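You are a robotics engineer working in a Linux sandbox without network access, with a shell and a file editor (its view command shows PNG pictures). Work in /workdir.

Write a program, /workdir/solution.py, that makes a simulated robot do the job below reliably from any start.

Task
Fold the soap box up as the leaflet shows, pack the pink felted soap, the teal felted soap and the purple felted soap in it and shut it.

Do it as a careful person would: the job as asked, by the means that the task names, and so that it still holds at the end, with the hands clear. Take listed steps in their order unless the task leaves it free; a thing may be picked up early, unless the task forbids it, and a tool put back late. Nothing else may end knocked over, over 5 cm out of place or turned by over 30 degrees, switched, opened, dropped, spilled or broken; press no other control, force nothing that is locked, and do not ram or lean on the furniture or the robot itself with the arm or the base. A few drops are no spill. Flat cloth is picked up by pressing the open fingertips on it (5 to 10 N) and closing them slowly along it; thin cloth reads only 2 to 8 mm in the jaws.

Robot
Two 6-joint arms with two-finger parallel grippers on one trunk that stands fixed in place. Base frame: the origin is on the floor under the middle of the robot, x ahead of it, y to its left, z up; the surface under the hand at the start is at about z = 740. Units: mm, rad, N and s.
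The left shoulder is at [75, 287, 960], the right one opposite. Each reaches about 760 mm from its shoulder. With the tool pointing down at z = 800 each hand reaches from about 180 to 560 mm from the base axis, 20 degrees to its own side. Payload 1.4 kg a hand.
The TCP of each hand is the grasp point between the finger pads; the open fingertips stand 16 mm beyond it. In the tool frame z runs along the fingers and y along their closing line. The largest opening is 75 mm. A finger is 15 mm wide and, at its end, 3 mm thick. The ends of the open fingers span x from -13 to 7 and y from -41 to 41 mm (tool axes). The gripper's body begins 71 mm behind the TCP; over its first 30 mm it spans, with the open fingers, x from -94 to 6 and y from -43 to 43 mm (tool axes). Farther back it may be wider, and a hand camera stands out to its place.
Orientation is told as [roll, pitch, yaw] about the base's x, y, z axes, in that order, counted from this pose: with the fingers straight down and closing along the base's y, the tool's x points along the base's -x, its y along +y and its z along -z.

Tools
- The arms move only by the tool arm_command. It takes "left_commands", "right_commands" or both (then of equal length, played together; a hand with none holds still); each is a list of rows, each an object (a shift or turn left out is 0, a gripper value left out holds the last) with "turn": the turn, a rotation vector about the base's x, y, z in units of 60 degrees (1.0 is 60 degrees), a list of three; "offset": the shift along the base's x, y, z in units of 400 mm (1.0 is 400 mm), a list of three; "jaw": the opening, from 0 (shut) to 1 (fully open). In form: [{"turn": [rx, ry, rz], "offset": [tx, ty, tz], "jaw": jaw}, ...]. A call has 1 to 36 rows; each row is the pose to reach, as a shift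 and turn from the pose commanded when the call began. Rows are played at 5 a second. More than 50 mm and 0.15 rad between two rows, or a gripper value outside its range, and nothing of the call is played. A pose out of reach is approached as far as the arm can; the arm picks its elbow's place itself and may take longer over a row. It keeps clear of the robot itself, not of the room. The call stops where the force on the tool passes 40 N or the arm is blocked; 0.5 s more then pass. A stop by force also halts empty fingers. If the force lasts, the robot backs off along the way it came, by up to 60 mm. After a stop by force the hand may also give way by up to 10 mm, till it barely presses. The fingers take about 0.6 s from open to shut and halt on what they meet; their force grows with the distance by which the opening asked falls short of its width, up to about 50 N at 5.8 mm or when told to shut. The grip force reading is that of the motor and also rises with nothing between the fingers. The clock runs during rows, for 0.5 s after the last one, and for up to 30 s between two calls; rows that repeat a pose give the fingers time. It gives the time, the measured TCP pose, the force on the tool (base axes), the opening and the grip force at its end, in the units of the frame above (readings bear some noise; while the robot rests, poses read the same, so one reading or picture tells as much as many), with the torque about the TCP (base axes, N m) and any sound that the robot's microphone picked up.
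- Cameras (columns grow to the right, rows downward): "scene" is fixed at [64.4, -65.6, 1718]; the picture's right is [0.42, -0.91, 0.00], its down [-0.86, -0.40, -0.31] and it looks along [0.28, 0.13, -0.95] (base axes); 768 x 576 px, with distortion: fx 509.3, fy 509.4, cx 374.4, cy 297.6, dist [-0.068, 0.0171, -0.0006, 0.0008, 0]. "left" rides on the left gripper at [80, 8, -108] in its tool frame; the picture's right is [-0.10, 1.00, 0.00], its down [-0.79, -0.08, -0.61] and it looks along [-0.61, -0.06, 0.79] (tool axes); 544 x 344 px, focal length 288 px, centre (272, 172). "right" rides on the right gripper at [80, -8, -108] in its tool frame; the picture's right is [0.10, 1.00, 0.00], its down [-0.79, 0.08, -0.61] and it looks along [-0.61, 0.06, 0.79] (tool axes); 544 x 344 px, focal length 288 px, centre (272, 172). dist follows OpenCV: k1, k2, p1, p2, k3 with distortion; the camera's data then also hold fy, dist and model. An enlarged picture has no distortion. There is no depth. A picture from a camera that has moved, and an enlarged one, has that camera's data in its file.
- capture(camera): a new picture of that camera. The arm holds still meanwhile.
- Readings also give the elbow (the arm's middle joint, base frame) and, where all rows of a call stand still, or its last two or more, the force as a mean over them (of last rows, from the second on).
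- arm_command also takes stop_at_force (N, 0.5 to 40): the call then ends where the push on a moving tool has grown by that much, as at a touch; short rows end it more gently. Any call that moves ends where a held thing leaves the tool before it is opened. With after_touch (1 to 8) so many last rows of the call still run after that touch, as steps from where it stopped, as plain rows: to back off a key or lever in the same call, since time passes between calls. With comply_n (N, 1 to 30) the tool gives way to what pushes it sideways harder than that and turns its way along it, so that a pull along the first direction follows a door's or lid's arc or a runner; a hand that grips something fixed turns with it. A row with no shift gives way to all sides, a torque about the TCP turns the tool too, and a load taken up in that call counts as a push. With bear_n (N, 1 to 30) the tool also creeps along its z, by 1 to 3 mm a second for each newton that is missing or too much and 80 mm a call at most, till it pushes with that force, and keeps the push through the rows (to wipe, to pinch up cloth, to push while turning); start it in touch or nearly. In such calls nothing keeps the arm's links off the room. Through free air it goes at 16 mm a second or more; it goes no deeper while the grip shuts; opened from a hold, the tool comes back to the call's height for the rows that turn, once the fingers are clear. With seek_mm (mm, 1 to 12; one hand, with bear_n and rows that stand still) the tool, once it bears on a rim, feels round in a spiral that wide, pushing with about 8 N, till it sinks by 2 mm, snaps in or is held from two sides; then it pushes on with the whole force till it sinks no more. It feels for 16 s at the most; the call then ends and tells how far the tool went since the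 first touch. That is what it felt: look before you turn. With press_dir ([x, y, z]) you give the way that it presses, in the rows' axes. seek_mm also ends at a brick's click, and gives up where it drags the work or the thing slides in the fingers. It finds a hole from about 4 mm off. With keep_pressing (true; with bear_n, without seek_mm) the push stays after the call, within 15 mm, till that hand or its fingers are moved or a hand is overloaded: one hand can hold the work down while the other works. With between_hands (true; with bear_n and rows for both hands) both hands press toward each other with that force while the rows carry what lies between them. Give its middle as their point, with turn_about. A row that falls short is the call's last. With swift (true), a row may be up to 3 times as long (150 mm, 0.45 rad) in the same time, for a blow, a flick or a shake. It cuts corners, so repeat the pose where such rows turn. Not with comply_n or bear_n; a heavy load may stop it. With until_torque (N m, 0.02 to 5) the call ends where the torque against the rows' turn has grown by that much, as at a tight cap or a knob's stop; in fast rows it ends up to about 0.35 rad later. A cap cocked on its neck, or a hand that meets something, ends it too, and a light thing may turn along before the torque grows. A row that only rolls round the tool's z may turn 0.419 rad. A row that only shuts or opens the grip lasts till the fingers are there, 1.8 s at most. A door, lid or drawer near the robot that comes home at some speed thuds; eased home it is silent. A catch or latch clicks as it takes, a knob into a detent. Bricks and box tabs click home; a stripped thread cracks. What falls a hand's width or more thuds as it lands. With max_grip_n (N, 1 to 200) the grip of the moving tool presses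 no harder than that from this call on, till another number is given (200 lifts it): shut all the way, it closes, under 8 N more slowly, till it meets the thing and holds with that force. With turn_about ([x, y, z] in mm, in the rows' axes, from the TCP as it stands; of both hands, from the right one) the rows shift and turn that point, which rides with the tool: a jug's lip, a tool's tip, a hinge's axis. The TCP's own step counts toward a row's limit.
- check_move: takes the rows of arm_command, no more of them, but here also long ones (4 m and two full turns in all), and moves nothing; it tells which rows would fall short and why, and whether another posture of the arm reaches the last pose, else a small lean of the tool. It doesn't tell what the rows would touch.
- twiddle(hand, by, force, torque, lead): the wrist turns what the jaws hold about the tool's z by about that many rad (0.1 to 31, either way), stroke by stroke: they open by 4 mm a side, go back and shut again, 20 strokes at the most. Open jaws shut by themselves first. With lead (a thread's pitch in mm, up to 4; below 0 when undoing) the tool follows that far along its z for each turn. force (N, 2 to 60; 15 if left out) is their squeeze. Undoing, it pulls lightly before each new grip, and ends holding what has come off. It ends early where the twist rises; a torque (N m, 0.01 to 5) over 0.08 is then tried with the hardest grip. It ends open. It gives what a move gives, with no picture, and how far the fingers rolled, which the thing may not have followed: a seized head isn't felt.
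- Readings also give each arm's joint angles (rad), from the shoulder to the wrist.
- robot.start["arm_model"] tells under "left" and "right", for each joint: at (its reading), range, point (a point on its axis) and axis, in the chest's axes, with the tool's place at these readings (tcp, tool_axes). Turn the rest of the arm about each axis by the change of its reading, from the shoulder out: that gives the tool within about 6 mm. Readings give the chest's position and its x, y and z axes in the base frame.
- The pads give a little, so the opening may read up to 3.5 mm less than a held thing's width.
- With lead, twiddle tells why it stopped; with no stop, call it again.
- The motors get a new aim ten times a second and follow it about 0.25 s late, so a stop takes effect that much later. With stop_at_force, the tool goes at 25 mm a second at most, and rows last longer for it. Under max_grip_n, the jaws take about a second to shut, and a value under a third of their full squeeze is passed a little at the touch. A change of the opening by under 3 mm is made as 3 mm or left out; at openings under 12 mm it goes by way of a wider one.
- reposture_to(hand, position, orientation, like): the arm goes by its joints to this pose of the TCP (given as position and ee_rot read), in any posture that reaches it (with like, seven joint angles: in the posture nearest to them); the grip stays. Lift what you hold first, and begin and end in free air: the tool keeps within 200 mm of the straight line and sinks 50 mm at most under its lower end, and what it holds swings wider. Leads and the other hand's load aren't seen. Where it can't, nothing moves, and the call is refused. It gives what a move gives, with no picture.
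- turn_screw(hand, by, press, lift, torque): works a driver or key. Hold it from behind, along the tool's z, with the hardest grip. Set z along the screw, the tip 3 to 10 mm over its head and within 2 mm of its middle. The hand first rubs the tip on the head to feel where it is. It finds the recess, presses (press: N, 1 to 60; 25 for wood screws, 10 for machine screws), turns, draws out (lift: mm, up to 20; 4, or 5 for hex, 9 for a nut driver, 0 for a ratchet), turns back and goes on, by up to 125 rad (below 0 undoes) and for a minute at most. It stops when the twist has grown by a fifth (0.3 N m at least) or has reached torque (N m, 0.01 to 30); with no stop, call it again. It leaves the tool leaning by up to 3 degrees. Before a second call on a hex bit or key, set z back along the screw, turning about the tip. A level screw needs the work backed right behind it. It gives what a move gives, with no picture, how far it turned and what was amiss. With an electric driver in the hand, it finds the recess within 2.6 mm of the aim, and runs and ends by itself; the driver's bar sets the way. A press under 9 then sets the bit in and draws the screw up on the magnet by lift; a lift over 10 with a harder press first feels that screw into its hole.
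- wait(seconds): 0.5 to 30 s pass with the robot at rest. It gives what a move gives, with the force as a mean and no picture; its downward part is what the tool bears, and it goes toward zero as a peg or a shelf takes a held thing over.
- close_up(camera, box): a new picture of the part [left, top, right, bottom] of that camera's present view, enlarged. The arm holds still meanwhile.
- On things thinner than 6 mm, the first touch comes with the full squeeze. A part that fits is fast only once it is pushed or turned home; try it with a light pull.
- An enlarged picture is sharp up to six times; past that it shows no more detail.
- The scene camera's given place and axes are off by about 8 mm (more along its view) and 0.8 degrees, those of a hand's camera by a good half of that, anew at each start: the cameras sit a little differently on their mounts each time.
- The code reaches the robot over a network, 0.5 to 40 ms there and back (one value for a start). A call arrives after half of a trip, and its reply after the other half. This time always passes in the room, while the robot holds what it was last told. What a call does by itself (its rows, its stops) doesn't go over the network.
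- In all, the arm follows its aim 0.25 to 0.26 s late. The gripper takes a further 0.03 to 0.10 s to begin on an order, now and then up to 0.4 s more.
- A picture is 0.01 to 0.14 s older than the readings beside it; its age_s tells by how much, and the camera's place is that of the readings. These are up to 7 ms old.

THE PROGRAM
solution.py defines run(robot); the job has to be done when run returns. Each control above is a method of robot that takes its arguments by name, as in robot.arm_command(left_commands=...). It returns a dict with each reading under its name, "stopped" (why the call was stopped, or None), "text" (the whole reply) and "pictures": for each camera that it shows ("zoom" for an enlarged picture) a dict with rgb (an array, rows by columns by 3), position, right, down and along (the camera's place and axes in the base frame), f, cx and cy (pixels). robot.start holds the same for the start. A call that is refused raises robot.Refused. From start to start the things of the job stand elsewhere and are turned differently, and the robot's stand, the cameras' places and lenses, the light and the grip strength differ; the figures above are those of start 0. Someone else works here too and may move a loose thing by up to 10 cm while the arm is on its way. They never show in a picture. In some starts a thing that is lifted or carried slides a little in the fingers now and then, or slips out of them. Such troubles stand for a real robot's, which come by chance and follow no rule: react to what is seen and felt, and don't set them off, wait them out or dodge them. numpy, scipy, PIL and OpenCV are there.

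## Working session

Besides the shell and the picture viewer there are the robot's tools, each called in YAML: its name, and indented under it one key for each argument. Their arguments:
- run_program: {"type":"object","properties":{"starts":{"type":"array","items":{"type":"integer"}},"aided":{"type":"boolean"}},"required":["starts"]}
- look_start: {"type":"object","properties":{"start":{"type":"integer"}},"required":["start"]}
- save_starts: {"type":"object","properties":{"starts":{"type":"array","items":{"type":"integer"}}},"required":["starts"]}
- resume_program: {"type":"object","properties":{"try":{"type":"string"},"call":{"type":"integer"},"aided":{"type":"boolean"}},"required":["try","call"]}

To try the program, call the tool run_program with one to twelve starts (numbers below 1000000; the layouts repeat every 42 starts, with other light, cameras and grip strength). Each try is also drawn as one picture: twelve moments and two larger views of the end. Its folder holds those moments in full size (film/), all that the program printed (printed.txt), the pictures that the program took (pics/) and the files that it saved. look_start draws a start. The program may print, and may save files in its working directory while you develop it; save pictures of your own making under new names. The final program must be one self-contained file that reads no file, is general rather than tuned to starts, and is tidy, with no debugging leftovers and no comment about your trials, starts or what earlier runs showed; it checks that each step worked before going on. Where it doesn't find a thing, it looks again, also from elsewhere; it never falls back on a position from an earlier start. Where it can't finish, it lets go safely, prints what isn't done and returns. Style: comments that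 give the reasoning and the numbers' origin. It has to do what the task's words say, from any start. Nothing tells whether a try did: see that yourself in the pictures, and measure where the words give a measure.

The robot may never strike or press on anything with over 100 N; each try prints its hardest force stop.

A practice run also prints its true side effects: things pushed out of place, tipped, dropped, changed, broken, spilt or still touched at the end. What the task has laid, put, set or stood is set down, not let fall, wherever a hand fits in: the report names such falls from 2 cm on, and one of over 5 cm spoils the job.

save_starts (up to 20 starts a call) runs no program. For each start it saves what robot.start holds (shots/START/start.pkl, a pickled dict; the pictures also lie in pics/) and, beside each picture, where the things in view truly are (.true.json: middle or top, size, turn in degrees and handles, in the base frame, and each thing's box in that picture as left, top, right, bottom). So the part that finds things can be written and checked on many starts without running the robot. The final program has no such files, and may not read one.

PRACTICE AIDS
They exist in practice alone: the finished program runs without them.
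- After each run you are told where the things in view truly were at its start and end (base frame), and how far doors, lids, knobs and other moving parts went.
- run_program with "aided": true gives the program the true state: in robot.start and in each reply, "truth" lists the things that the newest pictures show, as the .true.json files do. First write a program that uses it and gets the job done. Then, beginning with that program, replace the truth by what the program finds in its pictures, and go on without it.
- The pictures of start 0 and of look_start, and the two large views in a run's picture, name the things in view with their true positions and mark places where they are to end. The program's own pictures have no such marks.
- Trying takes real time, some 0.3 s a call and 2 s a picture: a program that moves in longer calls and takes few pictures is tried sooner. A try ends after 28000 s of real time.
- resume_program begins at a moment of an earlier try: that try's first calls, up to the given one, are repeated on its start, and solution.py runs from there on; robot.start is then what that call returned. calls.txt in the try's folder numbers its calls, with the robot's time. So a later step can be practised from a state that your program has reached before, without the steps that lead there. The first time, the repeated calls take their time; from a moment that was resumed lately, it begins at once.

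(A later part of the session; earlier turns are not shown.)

run_program:
  starts: [0,7,8,17,24,25,33,2,3,5,6,15]
  aided: true

```text
start 0: the program ran to its end; ended at 1905 s after 1019 calls; force stops 0; side effects: none; picture: runs/101_start0/film.png
truly, at the start (base frame, mm): soap box middle [305.0, 120.0, 741.0], turned 0.0 degrees; pink felted soap middle [297.0, -177.0, 755.0], turned -91.0 degrees; soap box inside top [305.0, 122.0, 743.0], turned 0.0 degrees; teal felted soap middle [382.0, -178.0, 755.0], turned -91.0 degrees; purple felted soap middle [467.0, -179.0, 755.0], turned -91.0 degrees; soap tray middle [382.0, -178.0, 746.0], turned -91.0 degrees; soap box left side middle [195.0, 121.0, 741.0], turned to -0.0 degrees (shut 90.0, open 0.0); soap box inner wall middle [304.0, -43.0, 741.0], turned to 0.0 degrees (shut 90.0, open 0.0); soap box front wall middle [304.0, 10.0, 741.0], turned to -0.0 degrees (shut 90.0, open 0.0); soap box left front ear middle [194.0, 9.0, 741.0], turned to -0.0 degrees (shut 90.0, open 0.0); soap box wall top middle [304.0, -17.0, 741.0], turned to -0.0 degrees (shut 90.0, open 0.0); soap box right front ear middle [414.0, 7.0, 741.0], turned to -0.0 degrees (shut 90.0, open 0.0); soap box back wall middle [305.0, 231.0, 741.0], turned to -0.0 degrees (shut 90.0, open 0.0); soap box right side middle [415.0, 120.0, 741.0], turned to 0.0 degrees (shut 90.0, open 0.0); soap box left back ear middle [195.0, 231.0, 741.0], turned to 0.0 degrees (shut 90.0, open 0.0); soap box right back ear middle [415.0, 229.0, 741.0], turned to 0.0 degrees (shut 90.0, open 0.0)
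truly, at the end (base frame, mm): soap box middle [395.0, 133.0, 741.0], turned -1.0 degrees; pink felted soap middle [395.0, 176.0, 754.0], turned -1.0 degrees; soap box inside top [395.0, 135.0, 743.0], turned -1.0 degrees; soap box left back ear middle [335.0, 216.0, 765.0], turned to 92.0 degrees (shut 90.0, open 0.0); soap box back wall middle [396.0, 220.0, 765.0], turned to 89.1 degrees (shut 90.0, open 0.0); soap box left lid wing middle [315.0, 137.0, 767.0], turned to 96.5 degrees (shut 90.0, open 0.0); soap box left side middle [308.0, 134.0, 765.0], turned to 89.6 degrees (shut 90.0, open 0.0); soap tray middle [382.0, -178.0, 746.0], turned -91.0 degrees; soap box right back ear middle [456.0, 214.0, 765.0], turned to 92.0 degrees (shut 90.0, open 0.0); napkin basket middle [570.0, -460.0, 765.0], turned -90.0 degrees; soap box lid middle [395.0, 139.0, 785.0], turned to 93.1 degrees (shut 90.0, open 0.0)
truly, parts that move: soap box left side turns from 90 (shut) to 0 (open) degrees: -0 at the start, -0 to 142.6 on the way, 89.6 at the end; soap box inner wall turns from 90 (shut) to 0 (open) degrees: 0 at the start, 0 to 123.8 on the way, 100.8 at the end; soap box front wall turns from 90 (shut) to 0 (open) degrees: -0 at the start, -1.6 to 91 on the way, 89.5 at the end; soap box left front ear turns from 90 (shut) to 0 (open) degrees: -0 at the start, -18.3 to 144.8 on the way, 89.6 at the end; soap box wall top turns from 90 (shut) to 0 (open) degrees: -0 at the start, -1 to 80.1 on the way, 78.2 at the end; soap box right front ear turns from 90 (shut) to 0 (open) degrees: -0 at the start, -6.9 to 141.5 on the way, 89.6 at the end; soap box back wall turns from 90 (shut) to 0 (open) degrees: -0 at the start, -0.3 to 90.7 on the way, 89.1 at the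 end; soap box right side turns from 90 (shut) to 0 (open) degrees: 0 at the start, 0 to 137.8 on the way, 89.6 at the end

start 7: the program ran to its end; ended at 1798 s after 955 calls; force stops 0; side effects: none; picture: runs/101_start7/film.png
truly, at the start (base frame, mm): soap box middle [487.0, 129.0, 741.0], turned 32.0 degrees; pink felted soap middle [469.0, -190.0, 755.0], turned -84.0 degrees; soap box inside top [486.0, 131.0, 743.0], turned 32.0 degrees; teal felted soap middle [554.0, -181.0, 755.0], turned -84.0 degrees; purple felted soap middle [638.0, -172.0, 755.0], turned -84.0 degrees; soap box left back ear middle [336.0, 164.0, 741.0], turned to 0.0 degrees (shut 90.0, open 0.0); soap box left side middle [394.0, 71.0, 741.0], turned to 0.0 degrees (shut 90.0, open 0.0); soap box left lid wing middle [286.0, 261.0, 741.0], turned to 0.0 degrees (shut 90.0, open 0.0); soap box back wall middle [428.0, 223.0, 741.0], turned to -0.0 degrees (shut 90.0, open 0.0); soap box lid middle [373.0, 312.0, 741.0], turned to -0.0 degrees (shut 90.0, open 0.0); soap box left front ear middle [453.0, -24.0, 741.0], turned to -0.0 degrees (shut 90.0, open 0.0); soap box front wall middle [546.0, 36.0, 741.0], turned to -0.0 degrees (shut 90.0, open 0.0); soap box right back ear middle [522.0, 281.0, 741.0], turned to 0.0 degrees (shut 90.0, open 0.0); soap box wall top middle [560.0, 13.0, 741.0], turned to -0.0 degrees (shut 90.0, open 0.0); soap box lid flap middle [319.0, 397.0, 741.0], turned to 0.0 degrees (shut 90.0, open 0.0); soap box right side middle [580.0, 188.0, 741.0], turned to -0.0 degrees (shut 90.0, open 0.0)
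truly, at the end (base frame, mm): soap box middle [428.0, 117.0, 741.0], turned -4.0 degrees; soap box inside top [428.0, 119.0, 743.0], turned -4.0 degrees; soap box left back ear middle [374.0, 203.0, 765.0], turned to 92.4 degrees (shut 90.0, open 0.0); soap box back wall middle [434.0, 204.0, 765.0], turned to 87.7 degrees (shut 90.0, open 0.0); soap box left lid wing middle [348.0, 127.0, 769.0], turned to 94.1 degrees (shut 90.0, open 0.0)
truly, parts that move: soap box left back ear turns from 90 (shut) to 0 (open) degrees: 0 at the start, -11.8 to 162.6 on the way, 92.4 at the end; soap box left side turns from 90 (shut) to 0 (open) degrees: 0 at the start, 0 to 140.2 on the way, 89.5 at the end; soap box left lid wing turns from 90 (shut) to 0 (open) degrees: 0 at the start, 0 to 158.8 on the way, 94.1 at the end; soap box back wall turns from 90 (shut) to 0 (open) degrees: -0 at the start, -1.4 to 90.7 on the way, 87.7 at the end; soap box lid turns from 90 (shut) to 0 (open) degrees: -0 at the start, -2.4 to 93.3 on the way, 93.3 at the end; soap box left front ear turns from 90 (shut) to 0 (open) degrees: -0 at the start, -11.9 to 144.1 on the way, 89.6 at the end; soap box front wall turns from 90 (shut) to 0 (open) degrees: -0 at the start, -0.1 to 92.3 on the way, 89.5 at the end; soap box right back ear turns from 90 (shut) to 0 (open) degrees: 0 at the start, -8.3 to 161.5 on the way, 92.3 at the end

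start 8: the program ran to its end; ended at 2039 s after 1102 calls; force stops 1, the hardest at 40 N; side effects: none; picture: runs/101_start8/film.png
truly, at the start (base frame, mm): soap box middle [384.0, -4.0, 741.0], turned -4.0 degrees; pink felted soap middle [686.0, -262.0, 755.0], turned 93.0 degrees; soap box inside top [384.0, -2.0, 743.0], turned -4.0 degrees; teal felted soap middle [601.0, -267.0, 755.0], turned 93.0 degrees; purple felted soap middle [516.0, -272.0, 755.0], turned 93.0 degrees; soap box left side middle [274.0, 4.0, 741.0], turned to 0.0 degrees (shut 90.0, open 0.0); soap box left back ear middle [282.0, 113.0, 741.0], turned to 0.0 degrees (shut 90.0, open 0.0); soap box left front ear middle [266.0, -108.0, 741.0], turned to -0.0 degrees (shut 90.0, open 0.0); soap box back wall middle [392.0, 106.0, 741.0], turned to -0.0 degrees (shut 90.0, open 0.0); soap box front wall middle [376.0, -114.0, 741.0], turned to -0.0 degrees (shut 90.0, open 0.0); soap box wall top middle [374.0, -141.0, 741.0], turned to -0.0 degrees (shut 90.0, open 0.0); soap box inner wall middle [372.0, -167.0, 741.0], turned to 0.0 degrees (shut 90.0, open 0.0); soap box left lid wing middle [300.0, 221.0, 741.0], turned to 0.0 degrees (shut 90.0, open 0.0); soap box right side middle [494.0, -12.0, 741.0], turned to 0.0 degrees (shut 90.0, open 0.0); soap box lid middle [399.0, 211.0, 741.0], turned to 0.0 degrees (shut 90.0, open 0.0); soap box right back ear middle [502.0, 98.0, 741.0], turned to 0.0 degrees (shut 90.0, open 0.0)
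truly, at the end (base frame, mm): soap box middle [403.0, 137.0, 741.0], turned -7.0 degrees; soap box inside top [403.0, 138.0, 743.0], turned -7.0 degrees; soap box left back ear middle [353.0, 225.0, 765.0], turned to 93.3 degrees (shut 90.0, open 0.0); soap box back wall middle [413.0, 224.0, 765.0], turned to 87.9 degrees (shut 90.0, open 0.0); soap box left lid wing middle [323.0, 150.0, 768.0], turned to 94.8 degrees (shut 90.0, open 0.0); soap box left side middle [317.0, 147.0, 765.0], turned to 89.5 degrees (shut 90.0, open 0.0)
truly, parts that move: soap box left side turns from 90 (shut) to 0 (open) degrees: 0 at the start, 0 to 139.8 on the way, 89.5 at the end; soap box left back ear turns from 90 (shut) to 0 (open) degrees: 0 at the start, -11.1 to 162.4 on the way, 93.3 at the end; soap box left front ear turns from 90 (shut) to 0 (open) degrees: -0 at the start, -11.1 to 148.7 on the way, 89.6 at the end; soap box back wall turns from 90 (shut) to 0 (open) degrees: -0 at the start, -1.2 to 90.7 on the way, 87.9 at the end; soap box front wall turns from 90 (shut) to 0 (open) degrees: -0 at the start, -0.2 to 90.7 on the way, 89.5 at the end; soap box wall top turns from 90 (shut) to 0 (open) degrees: -0 at the start, -0 to 80.5 on the way, 78.6 at the end; soap box inner wall turns from 90 (shut) to 0 (open) degrees: 0 at the start, -0.3 to 126.1 on the way, 100.4 at the end; soap box left lid wing turns from 90 (shut) to 0 (open) degrees: 0 at the start, 0 to 160.1 on the way, 94.8 at the end

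start 17: the program ran to its end; ended at 1959 s after 1077 calls; force stops 0; side effects: none; picture: runs/101_start17/film.png
truly, at the start (base frame, mm): soap box middle [477.0, 161.0, 741.0], turned 7.0 degrees; pink felted soap middle [679.0, -150.0, 755.0], turned 87.0 degrees; soap box inside top [476.0, 162.0, 743.0], turned 7.0 degrees; teal felted soap middle [594.0, -145.0, 755.0], turned 87.0 degrees; purple felted soap middle [509.0, -140.0, 755.0], turned 87.0 degrees; soap box left side middle [367.0, 147.0, 741.0], turned to 0.0 degrees (shut 90.0, open 0.0); soap box left back ear middle [354.0, 256.0, 741.0], turned to 0.0 degrees (shut 90.0, open 0.0); soap box left front ear middle [382.0, 35.0, 741.0], turned to -0.0 degrees (shut 90.0, open 0.0); soap box back wall middle [463.0, 270.0, 741.0], turned to -0.0 degrees (shut 90.0, open 0.0); soap box front wall middle [490.0, 51.0, 741.0], turned to -0.0 degrees (shut 90.0, open 0.0); soap box wall top middle [494.0, 25.0, 741.0], turned to -0.0 degrees (shut 90.0, open 0.0); soap box left lid wing middle [350.0, 365.0, 741.0], turned to 0.0 degrees (shut 90.0, open 0.0); soap box inner wall middle [497.0, -2.0, 741.0], turned to 0.0 degrees (shut 90.0, open 0.0); soap box lid middle [450.0, 374.0, 741.0], turned to 0.0 degrees (shut 90.0, open 0.0); soap box right side middle [586.0, 174.0, 741.0], turned to 0.0 degrees (shut 90.0, open 0.0); soap tray middle [594.0, -145.0, 746.0], turned 87.0 degrees
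truly, at the end (base frame, mm): soap box middle [392.0, 125.0, 741.0], turned 0.0 degrees; soap box inside top [392.0, 126.0, 743.0], turned 0.0 degrees; soap box left back ear middle [332.0, 208.0, 765.0], turned to 90.3 degrees (shut 90.0, open 0.0); soap box back wall middle [393.0, 212.0, 765.0], turned to 87.5 degrees (shut 90.0, open 0.0)
truly, parts that move: soap box left side turns from 90 (shut) to 0 (open) degrees: 0 at the start, 0 to 138.1 on the way, 89.5 at the end; soap box left back ear turns from 90 (shut) to 0 (open) degrees: 0 at the start, -7.5 to 165.3 on the way, 90.3 at the end; soap box left front ear turns from 90 (shut) to 0 (open) degrees: -0 at the start, -7.5 to 145.2 on the way, 89.6 at the end; soap box back wall turns from 90 (shut) to 0 (open) degrees: -0 at the start, -1.3 to 90.7 on the way, 87.5 at the end; soap box front wall turns from 90 (shut) to 0 (open) degrees: -0 at the start, -0.1 to 91.2 on the way, 89.4 at the end; soap box wall top turns from 90 (shut) to 0 (open) degrees: -0 at the start, -0 to 91.2 on the way, 89.5 at the end; soap box left lid wing turns from 90 (shut) to 0 (open) degrees: 0 at the start, 0 to 155.4 on the way, 92.4 at the end; soap box inner wall turns from 90 (shut) to 0 (open) degrees: 0 at the start, -0.1 to 123.9 on the way, 89.6 at the end

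start 24: the program ran to its end; ended at 2429 s after 1370 calls; force stops 0; side effects: none; picture: runs/101_start24/film.png
truly, at the start (base frame, mm): soap box middle [389.0, 152.0, 741.0], turned 15.0 degrees; pink felted soap middle [295.0, -86.0, 755.0], turned 159.0 degrees; soap box inside top [388.0, 154.0, 743.0], turned 15.0 degrees; teal felted soap middle [265.0, -165.0, 755.0], turned 159.0 degrees; purple felted soap middle [235.0, -244.0, 755.0], turned 159.0 degrees; soap box left side middle [282.0, 124.0, 741.0], turned to 0.0 degrees (shut 90.0, open 0.0); soap box left front ear middle [311.0, 15.0, 741.0], turned to -0.0 degrees (shut 90.0, open 0.0); soap box front wall middle [417.0, 45.0, 741.0], turned to -0.0 degrees (shut 90.0, open 0.0); soap box wall top middle [424.0, 19.0, 741.0], turned to -0.0 degrees (shut 90.0, open 0.0); soap box left back ear middle [255.0, 230.0, 741.0], turned to 0.0 degrees (shut 90.0, open 0.0); soap box back wall middle [361.0, 259.0, 741.0], turned to -0.0 degrees (shut 90.0, open 0.0); soap box inner wall middle [430.0, -6.0, 741.0], turned to 0.0 degrees (shut 90.0, open 0.0); soap tray middle [265.0, -165.0, 746.0], turned 159.0 degrees; soap box right side middle [495.0, 180.0, 741.0], turned to 0.0 degrees (shut 90.0, open 0.0); soap box right front ear middle [524.0, 71.0, 741.0], turned to -0.0 degrees (shut 90.0, open 0.0); leaflet middle [600.0, 202.0, 888.0], turned -84.0 degrees
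truly, at the end (base frame, mm): soap box middle [388.0, 126.0, 741.0], turned -4.0 degrees; pink felted soap middle [421.0, 95.0, 754.0], turned 86.0 degrees; soap box inside top [388.0, 127.0, 743.0], turned -4.0 degrees; teal felted soap middle [351.0, 102.0, 754.0], turned 88.0 degrees; purple felted soap middle [391.0, 165.0, 754.0], turned -2.0 degrees; soap box left back ear middle [333.0, 213.0, 765.0], turned to 89.7 degrees (shut 90.0, open 0.0); soap box back wall middle [394.0, 213.0, 765.0], turned to 87.5 degrees (shut 90.0, open 0.0); napkin basket middle [520.0, -410.0, 765.0], turned -90.0 degrees; soap tray middle [265.0, -165.0, 746.0], turned 159.0 degrees; soap box left lid wing middle [309.0, 135.0, 768.0], turned to 97.5 degrees (shut 90.0, open 0.0); soap box left side middle [302.0, 131.0, 765.0], turned to 89.4 degrees (shut 90.0, open 0.0)
truly, parts that move: soap box left side turns from 90 (shut) to 0 (open) degrees: 0 at the start, 0 to 140 on the way, 89.4 at the end; soap box left front ear turns from 90 (shut) to 0 (open) degrees: -0 at the start, -11.5 to 140.9 on the way, 89.6 at the end; soap box front wall turns from 90 (shut) to 0 (open) degrees: -0 at the start, -0.1 to 91.5 on the way, 89.5 at the end; soap box wall top turns from 90 (shut) to 0 (open) degrees: -0 at the start, -0 to 80.6 on the way, 78.6 at the end; soap box left back ear turns from 90 (shut) to 0 (open) degrees: 0 at the start, -11.5 to 163.5 on the way, 89.7 at the end; soap box back wall turns from 90 (shut) to 0 (open) degrees: -0 at the start, -1 to 90.7 on the way, 87.5 at the end; soap box inner wall turns from 90 (shut) to 0 (open) degrees: 0 at the start, -0.5 to 124 on the way, 100.4 at the end; soap box right side turns from 90 (shut) to 0 (open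) degrees: 0 at the start, 0 to 146.5 on the way, 91.6 at the end

start 25: the program ran to its end; ended at 1954 s after 1066 calls; force stops 1, the hardest at 40 N; side effects: none; picture: runs/101_start25/film.png
truly, at the start (base frame, mm): soap box middle [388.0, 188.0, 741.0], turned -5.0 degrees; pink felted soap middle [485.0, -131.0, 755.0], turned -97.0 degrees; soap box inside top [388.0, 190.0, 743.0], turned -5.0 degrees; teal felted soap middle [569.0, -140.0, 755.0], turned -97.0 degrees; purple felted soap middle [654.0, -150.0, 755.0], turned -97.0 degrees; soap box left front ear middle [268.0, 87.0, 741.0], turned to -0.0 degrees (shut 90.0, open 0.0); soap box left side middle [278.0, 199.0, 741.0], turned to 0.0 degrees (shut 90.0, open 0.0); soap box front wall middle [377.0, 79.0, 741.0], turned to -0.0 degrees (shut 90.0, open 0.0); soap box wall top middle [375.0, 52.0, 741.0], turned to -0.0 degrees (shut 90.0, open 0.0); soap box inner wall middle [372.0, 26.0, 741.0], turned to 0.0 degrees (shut 90.0, open 0.0); soap box left back ear middle [289.0, 308.0, 741.0], turned to 0.0 degrees (shut 90.0, open 0.0); soap box right front ear middle [487.0, 66.0, 741.0], turned to -0.0 degrees (shut 90.0, open 0.0); soap box back wall middle [398.0, 298.0, 741.0], turned to -0.0 degrees (shut 90.0, open 0.0); soap box right side middle [497.0, 178.0, 741.0], turned to 0.0 degrees (shut 90.0, open 0.0); soap box right back ear middle [508.0, 287.0, 741.0], turned to 0.0 degrees (shut 90.0, open 0.0); soap box left lid wing middle [309.0, 415.0, 741.0], turned to 0.0 degrees (shut 90.0, open 0.0)
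truly, at the end (base frame, mm): soap box middle [385.0, 129.0, 741.0], turned -4.0 degrees; soap box inside top [385.0, 131.0, 743.0], turned -4.0 degrees; soap box left back ear middle [331.0, 216.0, 765.0], turned to 92.7 degrees (shut 90.0, open 0.0); soap box back wall middle [391.0, 217.0, 765.0], turned to 87.8 degrees (shut 90.0, open 0.0); soap box left lid wing middle [305.0, 139.0, 769.0], turned to 93.6 degrees (shut 90.0, open 0.0); soap box left side middle [299.0, 136.0, 765.0], turned to 89.5 degrees (shut 90.0, open 0.0); soap box right back ear middle [451.0, 207.0, 765.0], turned to 93.0 degrees (shut 90.0, open 0.0); soap box lid middle [386.0, 136.0, 787.0], turned to 93.4 degrees (shut 90.0, open 0.0)
truly, parts that move: soap box left front ear turns from 90 (shut) to 0 (open) degrees: -0 at the start, -11.1 to 143.5 on the way, 89.6 at the end; soap box left side turns from 90 (shut) to 0 (open) degrees: 0 at the start, 0 to 139.8 on the way, 89.5 at the end; soap box front wall turns from 90 (shut) to 0 (open) degrees: -0 at the start, -0.1 to 91.2 on the way, 89.5 at the end; soap box wall top turns from 90 (shut) to 0 (open) degrees: -0 at the start, -0 to 79.9 on the way, 78.8 at the end; soap box inner wall turns from 90 (shut) to 0 (open) degrees: 0 at the start, 0 to 123.7 on the way, 100.2 at the end; soap box left back ear turns from 90 (shut) to 0 (open) degrees: 0 at the start, -11 to 164.8 on the way, 92.7 at the end; soap box right front ear turns from 90 (shut) to 0 (open) degrees: -0 at the start, -11.4 to 138.6 on the way, 89.6 at the end; soap box back wall turns from 90 (shut) to 0 (open) degrees: -0 at the start, -0.6 to 90.7 on the way, 87.8 at the end

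start 33: the program ran to its end; ended at 2117 s after 1120 calls; force stops 0; side effects: none; picture: runs/101_start33/film.png
truly, at the start (base frame, mm): soap box middle [429.0, 10.0, 741.0], turned -19.0 degrees; pink felted soap middle [515.0, -318.0, 755.0], turned -89.0 degrees; soap box inside top [429.0, 11.0, 743.0], turned -19.0 degrees; teal felted soap middle [600.0, -316.0, 755.0], turned -89.0 degrees; purple felted soap middle [685.0, -314.0, 755.0], turned -89.0 degrees; soap box left side middle [325.0, 46.0, 741.0], turned to 0.0 degrees (shut 90.0, open 0.0); soap box left front ear middle [288.0, -61.0, 741.0], turned to -0.0 degrees (shut 90.0, open 0.0); soap box front wall middle [393.0, -95.0, 741.0], turned to -0.0 degrees (shut 90.0, open 0.0); soap box left back ear middle [361.0, 149.0, 741.0], turned to 0.0 degrees (shut 90.0, open 0.0); soap box wall top middle [384.0, -120.0, 741.0], turned to -0.0 degrees (shut 90.0, open 0.0); soap box inner wall middle [376.0, -145.0, 741.0], turned to 0.0 degrees (shut 90.0, open 0.0); soap box back wall middle [465.0, 114.0, 741.0], turned to -0.0 degrees (shut 90.0, open 0.0); soap box right side middle [533.0, -26.0, 741.0], turned to 0.0 degrees (shut 90.0, open 0.0); soap box right front ear middle [496.0, -132.0, 741.0], turned to -0.0 degrees (shut 90.0, open 0.0); soap box left lid wing middle [405.0, 249.0, 741.0], turned to 0.0 degrees (shut 90.0, open 0.0); soap box right back ear middle [569.0, 78.0, 741.0], turned to 0.0 degrees (shut 90.0, open 0.0)
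truly, at the end (base frame, mm): soap box middle [410.0, 112.0, 741.0], turned -5.0 degrees; pink felted soap middle [411.0, 149.0, 754.0], turned 177.0 degrees
truly, parts that move: soap box left side turns from 90 (shut) to 0 (open) degrees: 0 at the start, 0 to 140.4 on the way, 89.6 at the end; soap box left front ear turns from 90 (shut) to 0 (open) degrees: -0 at the start, -12.3 to 146.7 on the way, 89.6 at the end; soap box front wall turns from 90 (shut) to 0 (open) degrees: -0 at the start, -0.1 to 90.8 on the way, 89.5 at the end; soap box left back ear turns from 90 (shut) to 0 (open) degrees: 0 at the start, -12.3 to 165.1 on the way, 92.7 at the end; soap box wall top turns from 90 (shut) to 0 (open) degrees: -0 at the start, -1.3 to 80.8 on the way, 78.9 at the end; soap box inner wall turns from 90 (shut) to 0 (open) degrees: 0 at the start, -0.1 to 124.1 on the way, 100.1 at the end; soap box back wall turns from 90 (shut) to 0 (open) degrees: -0 at the start, -1.1 to 90.7 on the way, 87.8 at the end; soap box right side turns from 90 (shut) to 0 (open) degrees: 0 at the start, 0 to 137.9 on the way, 89.6 at the end

start 2: the program ran to its end; ended at 1320 s after 715 calls; force stops 0; side effects: none; picture: runs/101_start2/film.png
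truly, at the start (base frame, mm): soap box middle [417.0, 170.0, 741.0], turned 13.0 degrees; pink felted soap middle [354.0, -104.0, 755.0], turned 177.0 degrees; soap box inside top [417.0, 172.0, 743.0], turned 13.0 degrees; teal felted soap middle [349.0, -188.0, 755.0], turned 177.0 degrees; purple felted soap middle [344.0, -273.0, 755.0], turned 177.0 degrees; soap tray middle [349.0, -188.0, 746.0], turned 177.0 degrees; soap box left side middle [309.0, 146.0, 741.0], turned to 0.0 degrees (shut 90.0, open 0.0); soap box left front ear middle [334.0, 36.0, 741.0], turned to -0.0 degrees (shut 90.0, open 0.0); soap box left back ear middle [286.0, 253.0, 741.0], turned to 0.0 degrees (shut 90.0, open 0.0); soap box front wall middle [441.0, 63.0, 741.0], turned to -0.0 degrees (shut 90.0, open 0.0); soap box wall top middle [447.0, 36.0, 741.0], turned to -0.0 degrees (shut 90.0, open 0.0); soap box back wall middle [393.0, 278.0, 741.0], turned to -0.0 degrees (shut 90.0, open 0.0); soap box inner wall middle [453.0, 11.0, 741.0], turned to 0.0 degrees (shut 90.0, open 0.0); soap box right side middle [524.0, 194.0, 741.0], turned to 0.0 degrees (shut 90.0, open 0.0); soap box left lid wing middle [271.0, 361.0, 741.0], turned to 0.0 degrees (shut 90.0, open 0.0); soap box right front ear middle [549.0, 85.0, 741.0], turned to -0.0 degrees (shut 90.0, open 0.0)
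truly, at the end (base frame, mm): soap box middle [387.0, 124.0, 741.0], turned -5.0 degrees; pink felted soap middle [354.0, -104.0, 755.0], turned 177.0 degrees; soap box inside top [387.0, 126.0, 743.0], turned -5.0 degrees; teal felted soap middle [349.0, -188.0, 755.0], turned 177.0 degrees; purple felted soap middle [344.0, -273.0, 755.0], turned 177.0 degrees; soap box left lid wing middle [311.0, 346.0, 773.0], turned to 52.0 degrees (shut 90.0, open 0.0); soap box lid flap middle [411.0, 430.0, 783.0], turned to 41.9 degrees (shut 90.0, open 0.0); soap box lid middle [404.0, 337.0, 759.0], turned to -1.7 degrees (shut 90.0, open 0.0); soap box left back ear middle [333.0, 208.0, 765.0], turned to 98.8 degrees (shut 90.0, open 0.0); soap box back wall middle [396.0, 234.0, 745.0], turned to 8.8 degrees (shut 90.0, open 0.0); soap box right lid wing middle [504.0, 333.0, 759.0], turned to -1.0 degrees (shut 90.0, open 0.0); soap tray middle [349.0, -188.0, 746.0], turned 177.0 degrees; soap box left side middle [301.0, 131.0, 765.0], turned to 89.0 degrees (shut 90.0, open 0.0); soap box right back ear middle [454.0, 199.0, 765.0], turned to 96.0 degrees (shut 90.0, open 0.0)
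truly, parts that move: soap box left side turns from 90 (shut) to 0 (open) degrees: 0 at the start, 0 to 139.9 on the way, 89 at the end; soap box left front ear turns from 90 (shut) to 0 (open) degrees: -0 at the start, -11.3 to 142.9 on the way, 89.6 at the end; soap box left back ear turns from 90 (shut) to 0 (open) degrees: 0 at the start, -11.3 to 169.1 on the way, 98.8 at the end; soap box front wall turns from 90 (shut) to 0 (open) degrees: -0 at the start, -0.1 to 91.8 on the way, 89.4 at the end; soap box wall top turns from 90 (shut) to 0 (open) degrees: -0 at the start, -0 to 89.4 on the way, 87.8 at the end; soap box back wall turns from 90 (shut) to 0 (open) degrees: -0 at the start, -0.1 to 87.6 on the way, 8.8 at the end; soap box inner wall turns from 90 (shut) to 0 (open) degrees: 0 at the start, 0 to 123 on the way, 91.4 at the end; soap box right side turns from 90 (shut) to 0 (open) degrees: 0 at the start, 0 to 138.3 on the way, 89.2 at the end

start 3: the program ran to its end; ended at 2116 s after 1139 calls; force stops 1, the hardest at 40 N; side effects: none; picture: runs/101_start3/film.png
truly, at the start (base frame, mm): soap box middle [380.0, 135.0, 741.0], turned 21.0 degrees; pink felted soap middle [326.0, -362.0, 755.0], turned 13.0 degrees; soap box inside top [379.0, 136.0, 743.0], turned 21.0 degrees; teal felted soap middle [308.0, -279.0, 755.0], turned 13.0 degrees; purple felted soap middle [289.0, -196.0, 755.0], turned 13.0 degrees; soap tray middle [308.0, -279.0, 746.0], turned 13.0 degrees; soap box left front ear middle [317.0, -10.0, 741.0], turned to -0.0 degrees (shut 90.0, open 0.0); soap box left side middle [277.0, 95.0, 741.0], turned to 0.0 degrees (shut 90.0, open 0.0); soap box front wall middle [419.0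, 32.0, 741.0], turned to -0.0 degrees (shut 90.0, open 0.0); soap box wall top middle [429.0, 6.0, 741.0], turned to -0.0 degrees (shut 90.0, open 0.0); soap box left back ear middle [238.0, 198.0, 741.0], turned to 0.0 degrees (shut 90.0, open 0.0); soap box inner wall middle [438.0, -18.0, 741.0], turned to 0.0 degrees (shut 90.0, open 0.0); soap box back wall middle [341.0, 238.0, 741.0], turned to -0.0 degrees (shut 90.0, open 0.0); soap box right front ear middle [523.0, 69.0, 741.0], turned to -0.0 degrees (shut 90.0, open 0.0); soap box right side middle [483.0, 174.0, 741.0], turned to 0.0 degrees (shut 90.0, open 0.0); soap box left lid wing middle [209.0, 303.0, 741.0], turned to 0.0 degrees (shut 90.0, open 0.0)
truly, at the end (base frame, mm): soap box middle [381.0, 139.0, 741.0], turned -1.0 degrees; soap box inside top [381.0, 141.0, 743.0], turned -1.0 degrees; teal felted soap middle [380.0, 181.0, 754.0], turned -180.0 degrees; purple felted soap middle [414.0, 111.0, 754.0], turned 92.0 degrees; soap tray middle [308.0, -279.0, 746.0], turned 13.0 degrees; napkin basket middle [570.0, -510.0, 765.0], turned -90.0 degrees; soap box left back ear middle [321.0, 223.0, 765.0], turned to 90.5 degrees (shut 90.0, open 0.0)
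truly, parts that move: soap box left front ear turns from 90 (shut) to 0 (open) degrees: -0 at the start, -13.5 to 143.6 on the way, 89.6 at the end; soap box left side turns from 90 (shut) to 0 (open) degrees: 0 at the start, 0 to 141 on the way, 89.5 at the end; soap box front wall turns from 90 (shut) to 0 (open) degrees: -0 at the start, -0.1 to 90.8 on the way, 89.4 at the end; soap box wall top turns from 90 (shut) to 0 (open) degrees: -0 at the start, -0 to 90.5 on the way, 88.7 at the end; soap box left back ear turns from 90 (shut) to 0 (open) degrees: 0 at the start, -13.5 to 167 on the way, 90.5 at the end; soap box inner wall turns from 90 (shut) to 0 (open) degrees: 0 at the start, -0.1 to 125.1 on the way, 90.4 at the end; soap box back wall turns from 90 (shut) to 0 (open) degrees: -0 at the start, -1.5 to 90.8 on the way, 88.5 at the end; soap box right front ear turns from 90 (shut) to 0 (open) degrees: -0 at the start, -15.2 to 139.2 on the way, 89.6 at the end

start 5: the program ran to its end; ended at 1836 s after 974 calls; force stops 1, the hardest at 40 N; side effects: none; picture: runs/101_start5/film.png
truly, at the start (base frame, mm): soap box middle [396.0, 147.0, 741.0], turned -29.0 degrees; pink felted soap middle [349.0, -156.0, 755.0], turned -95.0 degrees; soap box inside top [397.0, 149.0, 743.0], turned -29.0 degrees; teal felted soap middle [434.0, -164.0, 755.0], turned -95.0 degrees; purple felted soap middle [519.0, -171.0, 755.0], turned -95.0 degrees; soap box left side middle [300.0, 201.0, 741.0], turned to 0.0 degrees (shut 90.0, open 0.0); soap box front wall middle [343.0, 51.0, 741.0], turned to -0.0 degrees (shut 90.0, open 0.0); soap box back wall middle [449.0, 244.0, 741.0], turned to -0.0 degrees (shut 90.0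, open 0.0); soap box left front ear middle [245.0, 102.0, 741.0], turned to -0.0 degrees (shut 90.0, open 0.0); soap box left back ear middle [353.0, 296.0, 741.0], turned to 0.0 degrees (shut 90.0, open 0.0); soap box wall top middle [330.0, 27.0, 741.0], turned to -0.0 degrees (shut 90.0, open 0.0); soap box right side middle [492.0, 94.0, 741.0], turned to 0.0 degrees (shut 90.0, open 0.0); soap box inner wall middle [317.0, 4.0, 741.0], turned to 0.0 degrees (shut 90.0, open 0.0); soap box right front ear middle [438.0, -4.0, 741.0], turned to -0.0 degrees (shut 90.0, open 0.0); soap box right back ear middle [545.0, 190.0, 741.0], turned to 0.0 degrees (shut 90.0, open 0.0); soap box lid middle [500.0, 336.0, 741.0], turned to 0.0 degrees (shut 90.0, open 0.0)
truly, at the end (base frame, mm): soap box middle [377.0, 147.0, 741.0], turned -9.0 degrees; pink felted soap middle [388.0, 189.0, 754.0], turned -8.0 degrees; soap box inside top [377.0, 149.0, 743.0], turned -9.0 degrees; teal felted soap middle [404.0, 110.0, 754.0], turned -99.0 degrees; purple felted soap middle [335.0, 122.0, 754.0], turned -101.0 degrees; soap box left back ear middle [331.0, 237.0, 765.0], turned to 93.2 degrees (shut 90.0, open 0.0); soap box back wall middle [391.0, 233.0, 765.0], turned to 87.9 degrees (shut 90.0, open 0.0); soap box left lid wing middle [298.0, 164.0, 768.0], turned to 93.3 degrees (shut 90.0, open 0.0); soap box left side middle [291.0, 161.0, 765.0], turned to 89.5 degrees (shut 90.0, open 0.0); soap box lid middle [378.0, 154.0, 787.0], turned to 93.5 degrees (shut 90.0, open 0.0); soap box right back ear middle [449.0, 218.0, 765.0], turned to 93.1 degrees (shut 90.0, open 0.0)
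truly, parts that move: soap box left side turns from 90 (shut) to 0 (open) degrees: 0 at the start, 0 to 140.3 on the way, 89.5 at the end; soap box front wall turns from 90 (shut) to 0 (open) degrees: -0 at the start, -0.1 to 91.5 on the way, 89.5 at the end; soap box back wall turns from 90 (shut) to 0 (open) degrees: -0 at the start, -0.4 to 90.7 on the way, 87.9 at the end; soap box left front ear turns from 90 (shut) to 0 (open) degrees: -0 at the start, -12.1 to 147.4 on the way, 89.6 at the end; soap box left back ear turns from 90 (shut) to 0 (open) degrees: 0 at the start, -12.1 to 169.5 on the way, 93.2 at the end; soap box wall top turns from 90 (shut) to 0 (open) degrees: -0 at the start, -0 to 80.1 on the way, 78.4 at the end; soap box right side turns from 90 (shut) to 0 (open) degrees: 0 at the start, 0 to 142.4 on the way, 89.5 at the end; soap box inner wall turns from 90 (shut) to 0 (open) degrees: 0 at the start, 0 to 123.6 on the way, 100.5 at the end

start 6: the program ran to its end; ended at 2167 s after 1190 calls; force stops 0; side effects: none; picture: runs/101_start6/film.png
truly, at the start (base frame, mm): soap box middle [403.0, 215.0, 741.0], turned 20.0 degrees; pink felted soap middle [352.0, -141.0, 755.0], turned -68.0 degrees; soap box inside top [402.0, 216.0, 743.0], turned 20.0 degrees; teal felted soap middle [431.0, -108.0, 755.0], turned -68.0 degrees; purple felted soap middle [509.0, -76.0, 755.0], turned -68.0 degrees; soap box left side middle [299.0, 176.0, 741.0], turned to 0.0 degrees (shut 90.0, open 0.0); soap box left front ear middle [338.0, 71.0, 741.0], turned to -0.0 degrees (shut 90.0, open 0.0); soap box front wall middle [441.0, 111.0, 741.0], turned to -0.0 degrees (shut 90.0, open 0.0); soap box left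 back ear middle [261.0, 279.0, 741.0], turned to 0.0 degrees (shut 90.0, open 0.0); soap box back wall middle [364.0, 318.0, 741.0], turned to -0.0 degrees (shut 90.0, open 0.0); soap box wall top middle [450.0, 86.0, 741.0], turned to -0.0 degrees (shut 90.0, open 0.0); soap box right side middle [506.0, 253.0, 741.0], turned to 0.0 degrees (shut 90.0, open 0.0); soap box inner wall middle [459.0, 61.0, 741.0], turned to 0.0 degrees (shut 90.0, open 0.0); soap box right front ear middle [545.0, 147.0, 741.0], turned to -0.0 degrees (shut 90.0, open 0.0); soap box right back ear middle [468.0, 356.0, 741.0], turned to 0.0 degrees (shut 90.0, open 0.0); soap tray middle [431.0, -108.0, 746.0], turned -68.0 degrees
truly, at the end (base frame, mm): soap box middle [413.0, 181.0, 741.0], turned -8.0 degrees; pink felted soap middle [418.0, 224.0, 754.0], turned -8.0 degrees; soap box inside top [414.0, 182.0, 743.0], turned -8.0 degrees; purple felted soap middle [373.0, 152.0, 754.0], turned -98.0 degrees; soap box left back ear middle [366.0, 271.0, 765.0], turned to 91.0 degrees (shut 90.0, open 0.0); soap box back wall middle [426.0, 267.0, 765.0], turned to 88.5 degrees (shut 90.0, open 0.0); soap box left lid wing middle [333.0, 196.0, 767.0], turned to 89.3 degrees (shut 90.0, open 0.0); soap box left side middle [328.0, 193.0, 765.0], turned to 89.6 degrees (shut 90.0, open 0.0); soap box lid middle [414.0, 187.0, 785.0], turned to 93.8 degrees (shut 90.0, open 0.0); soap box right back ear middle [485.0, 254.0, 765.0], turned to 91.0 degrees (shut 90.0, open 0.0)
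truly, parts that move: soap box left side turns from 90 (shut) to 0 (open) degrees: 0 at the start, 0 to 142.1 on the way, 89.6 at the end; soap box left front ear turns from 90 (shut) to 0 (open) degrees: -0 at the start, -16.9 to 147.6 on the way, 89.6 at the end; soap box front wall turns from 90 (shut) to 0 (open) degrees: -0 at the start, -0.2 to 91.3 on the way, 89.4 at the end; soap box left back ear turns from 90 (shut) to 0 (open) degrees: 0 at the start, -16.8 to 165.4 on the way, 91 at the end; soap box back wall turns from 90 (shut) to 0 (open) degrees: -0 at the start, -1.3 to 90.7 on the way, 88.5 at the end; soap box wall top turns from 90 (shut) to 0 (open) degrees: -0 at the start, -0.1 to 86.9 on the way, 85.4 at the end; soap box right side turns from 90 (shut) to 0 (open) degrees: 0 at the start, 0 to 138.1 on the way, 89.6 at the end; soap box inner wall turns from 90 (shut) to 0 (open) degrees: 0 at the start, -0.9 to 126 on the way, 93.7 at the end

start 15: the program ran to its end; ended at 2134 s after 1180 calls; force stops 3, the hardest at 40 N; side effects: none; picture: runs/101_start15/film.png
truly, at the start (base frame, mm): soap box middle [345.0, 225.0, 741.0], turned -24.0 degrees; pink felted soap middle [300.0, -65.0, 755.0], turned -90.0 degrees; soap box inside top [346.0, 227.0, 743.0], turned -24.0 degrees; teal felted soap middle [385.0, -65.0, 755.0], turned -90.0 degrees; purple felted soap middle [470.0, -65.0, 755.0], turned -90.0 degrees; soap box back wall middle [390.0, 326.0, 741.0], turned to -0.0 degrees (shut 90.0, open 0.0); soap box right side middle [446.0, 181.0, 741.0], turned to 0.0 degrees (shut 90.0, open 0.0); soap box left side middle [245.0, 269.0, 741.0], turned to 0.0 degrees (shut 90.0, open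 0.0); soap box front wall middle [301.0, 124.0, 741.0], turned to -0.0 degrees (shut 90.0, open 0.0); soap box right back ear middle [490.0, 281.0, 741.0], turned to 0.0 degrees (shut 90.0, open 0.0); soap box left back ear middle [289.0, 370.0, 741.0], turned to 0.0 degrees (shut 90.0, open 0.0); soap box wall top middle [290.0, 99.0, 741.0], turned to -0.0 degrees (shut 90.0, open 0.0); soap box right front ear middle [401.0, 78.0, 741.0], turned to -0.0 degrees (shut 90.0, open 0.0); soap box left front ear middle [199.0, 166.0, 741.0], turned to -0.0 degrees (shut 90.0, open 0.0); soap box inner wall middle [280.0, 75.0, 741.0], turned to 0.0 degrees (shut 90.0, open 0.0); soap box lid middle [432.0, 422.0, 741.0], turned to 0.0 degrees (shut 90.0, open 0.0)
truly, at the end (base frame, mm): soap box middle [380.0, 191.0, 741.0], turned 2.0 degrees; pink felted soap middle [375.0, 235.0, 754.0], turned 2.0 degrees; soap box inside top [380.0, 193.0, 743.0], turned 2.0 degrees; teal felted soap middle [415.0, 167.0, 754.0], turned -83.0 degrees; purple felted soap middle [344.0, 157.0, 754.0], turned -88.0 degrees; soap box left back ear middle [317.0, 272.0, 765.0], turned to 90.4 degrees (shut 90.0, open 0.0); soap box back wall middle [377.0, 279.0, 765.0], turned to 87.5 degrees (shut 90.0, open 0.0)
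truly, parts that move: soap box back wall turns from 90 (shut) to 0 (open) degrees: -0 at the start, -1.6 to 90.7 on the way, 87.5 at the end; soap box right side turns from 90 (shut) to 0 (open) degrees: 0 at the start, 0 to 144 on the way, 89.4 at the end; soap box left side turns from 90 (shut) to 0 (open) degrees: 0 at the start, 0 to 140.1 on the way, 89.5 at the end; soap box front wall turns from 90 (shut) to 0 (open) degrees: -0 at the start, -0.1 to 91.4 on the way, 89.4 at the end; soap box right back ear turns from 90 (shut) to 0 (open) degrees: 0 at the start, -22.1 to 165.6 on the way, 90.1 at the end; soap box left back ear turns from 90 (shut) to 0 (open) degrees: 0 at the start, -11.7 to 163.2 on the way, 90.4 at the end; soap box wall top turns from 90 (shut) to 0 (open) degrees: -0 at the start, -0.1 to 90.1 on the way, 88.3 at the end; soap box right front ear turns from 90 (shut) to 0 (open) degrees: -0 at the start, -22.1 to 137.5 on the way, 89.6 at the end
```

```bash
cd /workdir; for s in 0 7 8 17 24 25 33 2 3 5 6 15; do echo "== $s"; grep -E "MISHAP|GIVEUP|CRASH|DONE|^print|END" runs/101_start$s/log.txt | cut -c1-170; done
```

```text
== 0
print 13.7 [-30.  -24.9]
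print 49.3 [  4.3 -55. ]
1019 END (395 133 -1) 
DONE t 1905.5
== 7
print 13.7 [ 12.2 -34.3]
print 49.3 [ -3.5 -53.3]
955 END (428 117 -4) back=88
DONE t 1797.5
== 8
MISHAP 326 a move was cut short
print 13.3 [ 13.  -48.8]
print 49.0 [ -2.  -53.6]
1102 END (403 137 -7) back=88
DONE t 2039.3
== 17
print 13.6 [-25.5 -31.4]
print 49.3 [  3.7 -55. ]
1077 END (392 125 0) back=88
DONE t 1959.3
== 24
MISHAP 823 the box is not as expected
MISHAP 833 the box is not as expected
MISHAP 1284 a hand does not get to its place
print 14.2 [-21.7 -33.6]
print 49.1 [ -2.2 -55.3]
1370 END (388 126 -4) back=88
DONE t 2429.3
== 25
MISHAP 734 a move was cut short
print 14.0 [-14.8 -29.2]
print 49.2 [ -3.1 -54.4]
1066 END (385 129 -4) back=88 lid=93
DONE t 1954.2
== 33
MISHAP 950 a move was cut short
print 14.2 [13.7  3.4]
print 50.9 [ -2.9 -58.5]
1120 END (410 112 -5) 
DONE t 2117.2
== 2
MISHAP 703 the box is not as expected
MISHAP 706 the box is not as expected
MISHAP 709 the box is not as expected
MISHAP 712 the box is not as expected
MISHAP 715 the box is not as expected
GIVEUP the box is not as expected
== 3
MISHAP 53 a move was cut short
print 13.1 [-27.6 -34.3]
print 50.0 [  3.6 -56. ]
1139 END (381 139 -1) 
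DONE t 2116.0
== 5
MISHAP 231 a move was cut short
print 13.7 [-24.1 -41.8]
print 49.1 [ -3.1 -55.2]
974 END (377 147 -9) near=90 back=88 lid=94
DONE t 1836.3
== 6
MISHAP 503 the top panel does not come off the table
print 13.6 [ 13.4 -22.3]
print 49.8 [  3.6 -54. ]
1190 END (413 181 -8) 
DONE t 2167.2
== 15
MISHAP 92 a move was cut short
MISHAP 224 a move was cut short
MISHAP 269 a move was cut short
print 14.6 [-29.3  -8.1]
print 50.2 [ -2.1 -58. ]
1180 END (380 191 2) back=88
DONE t 2133.9
```

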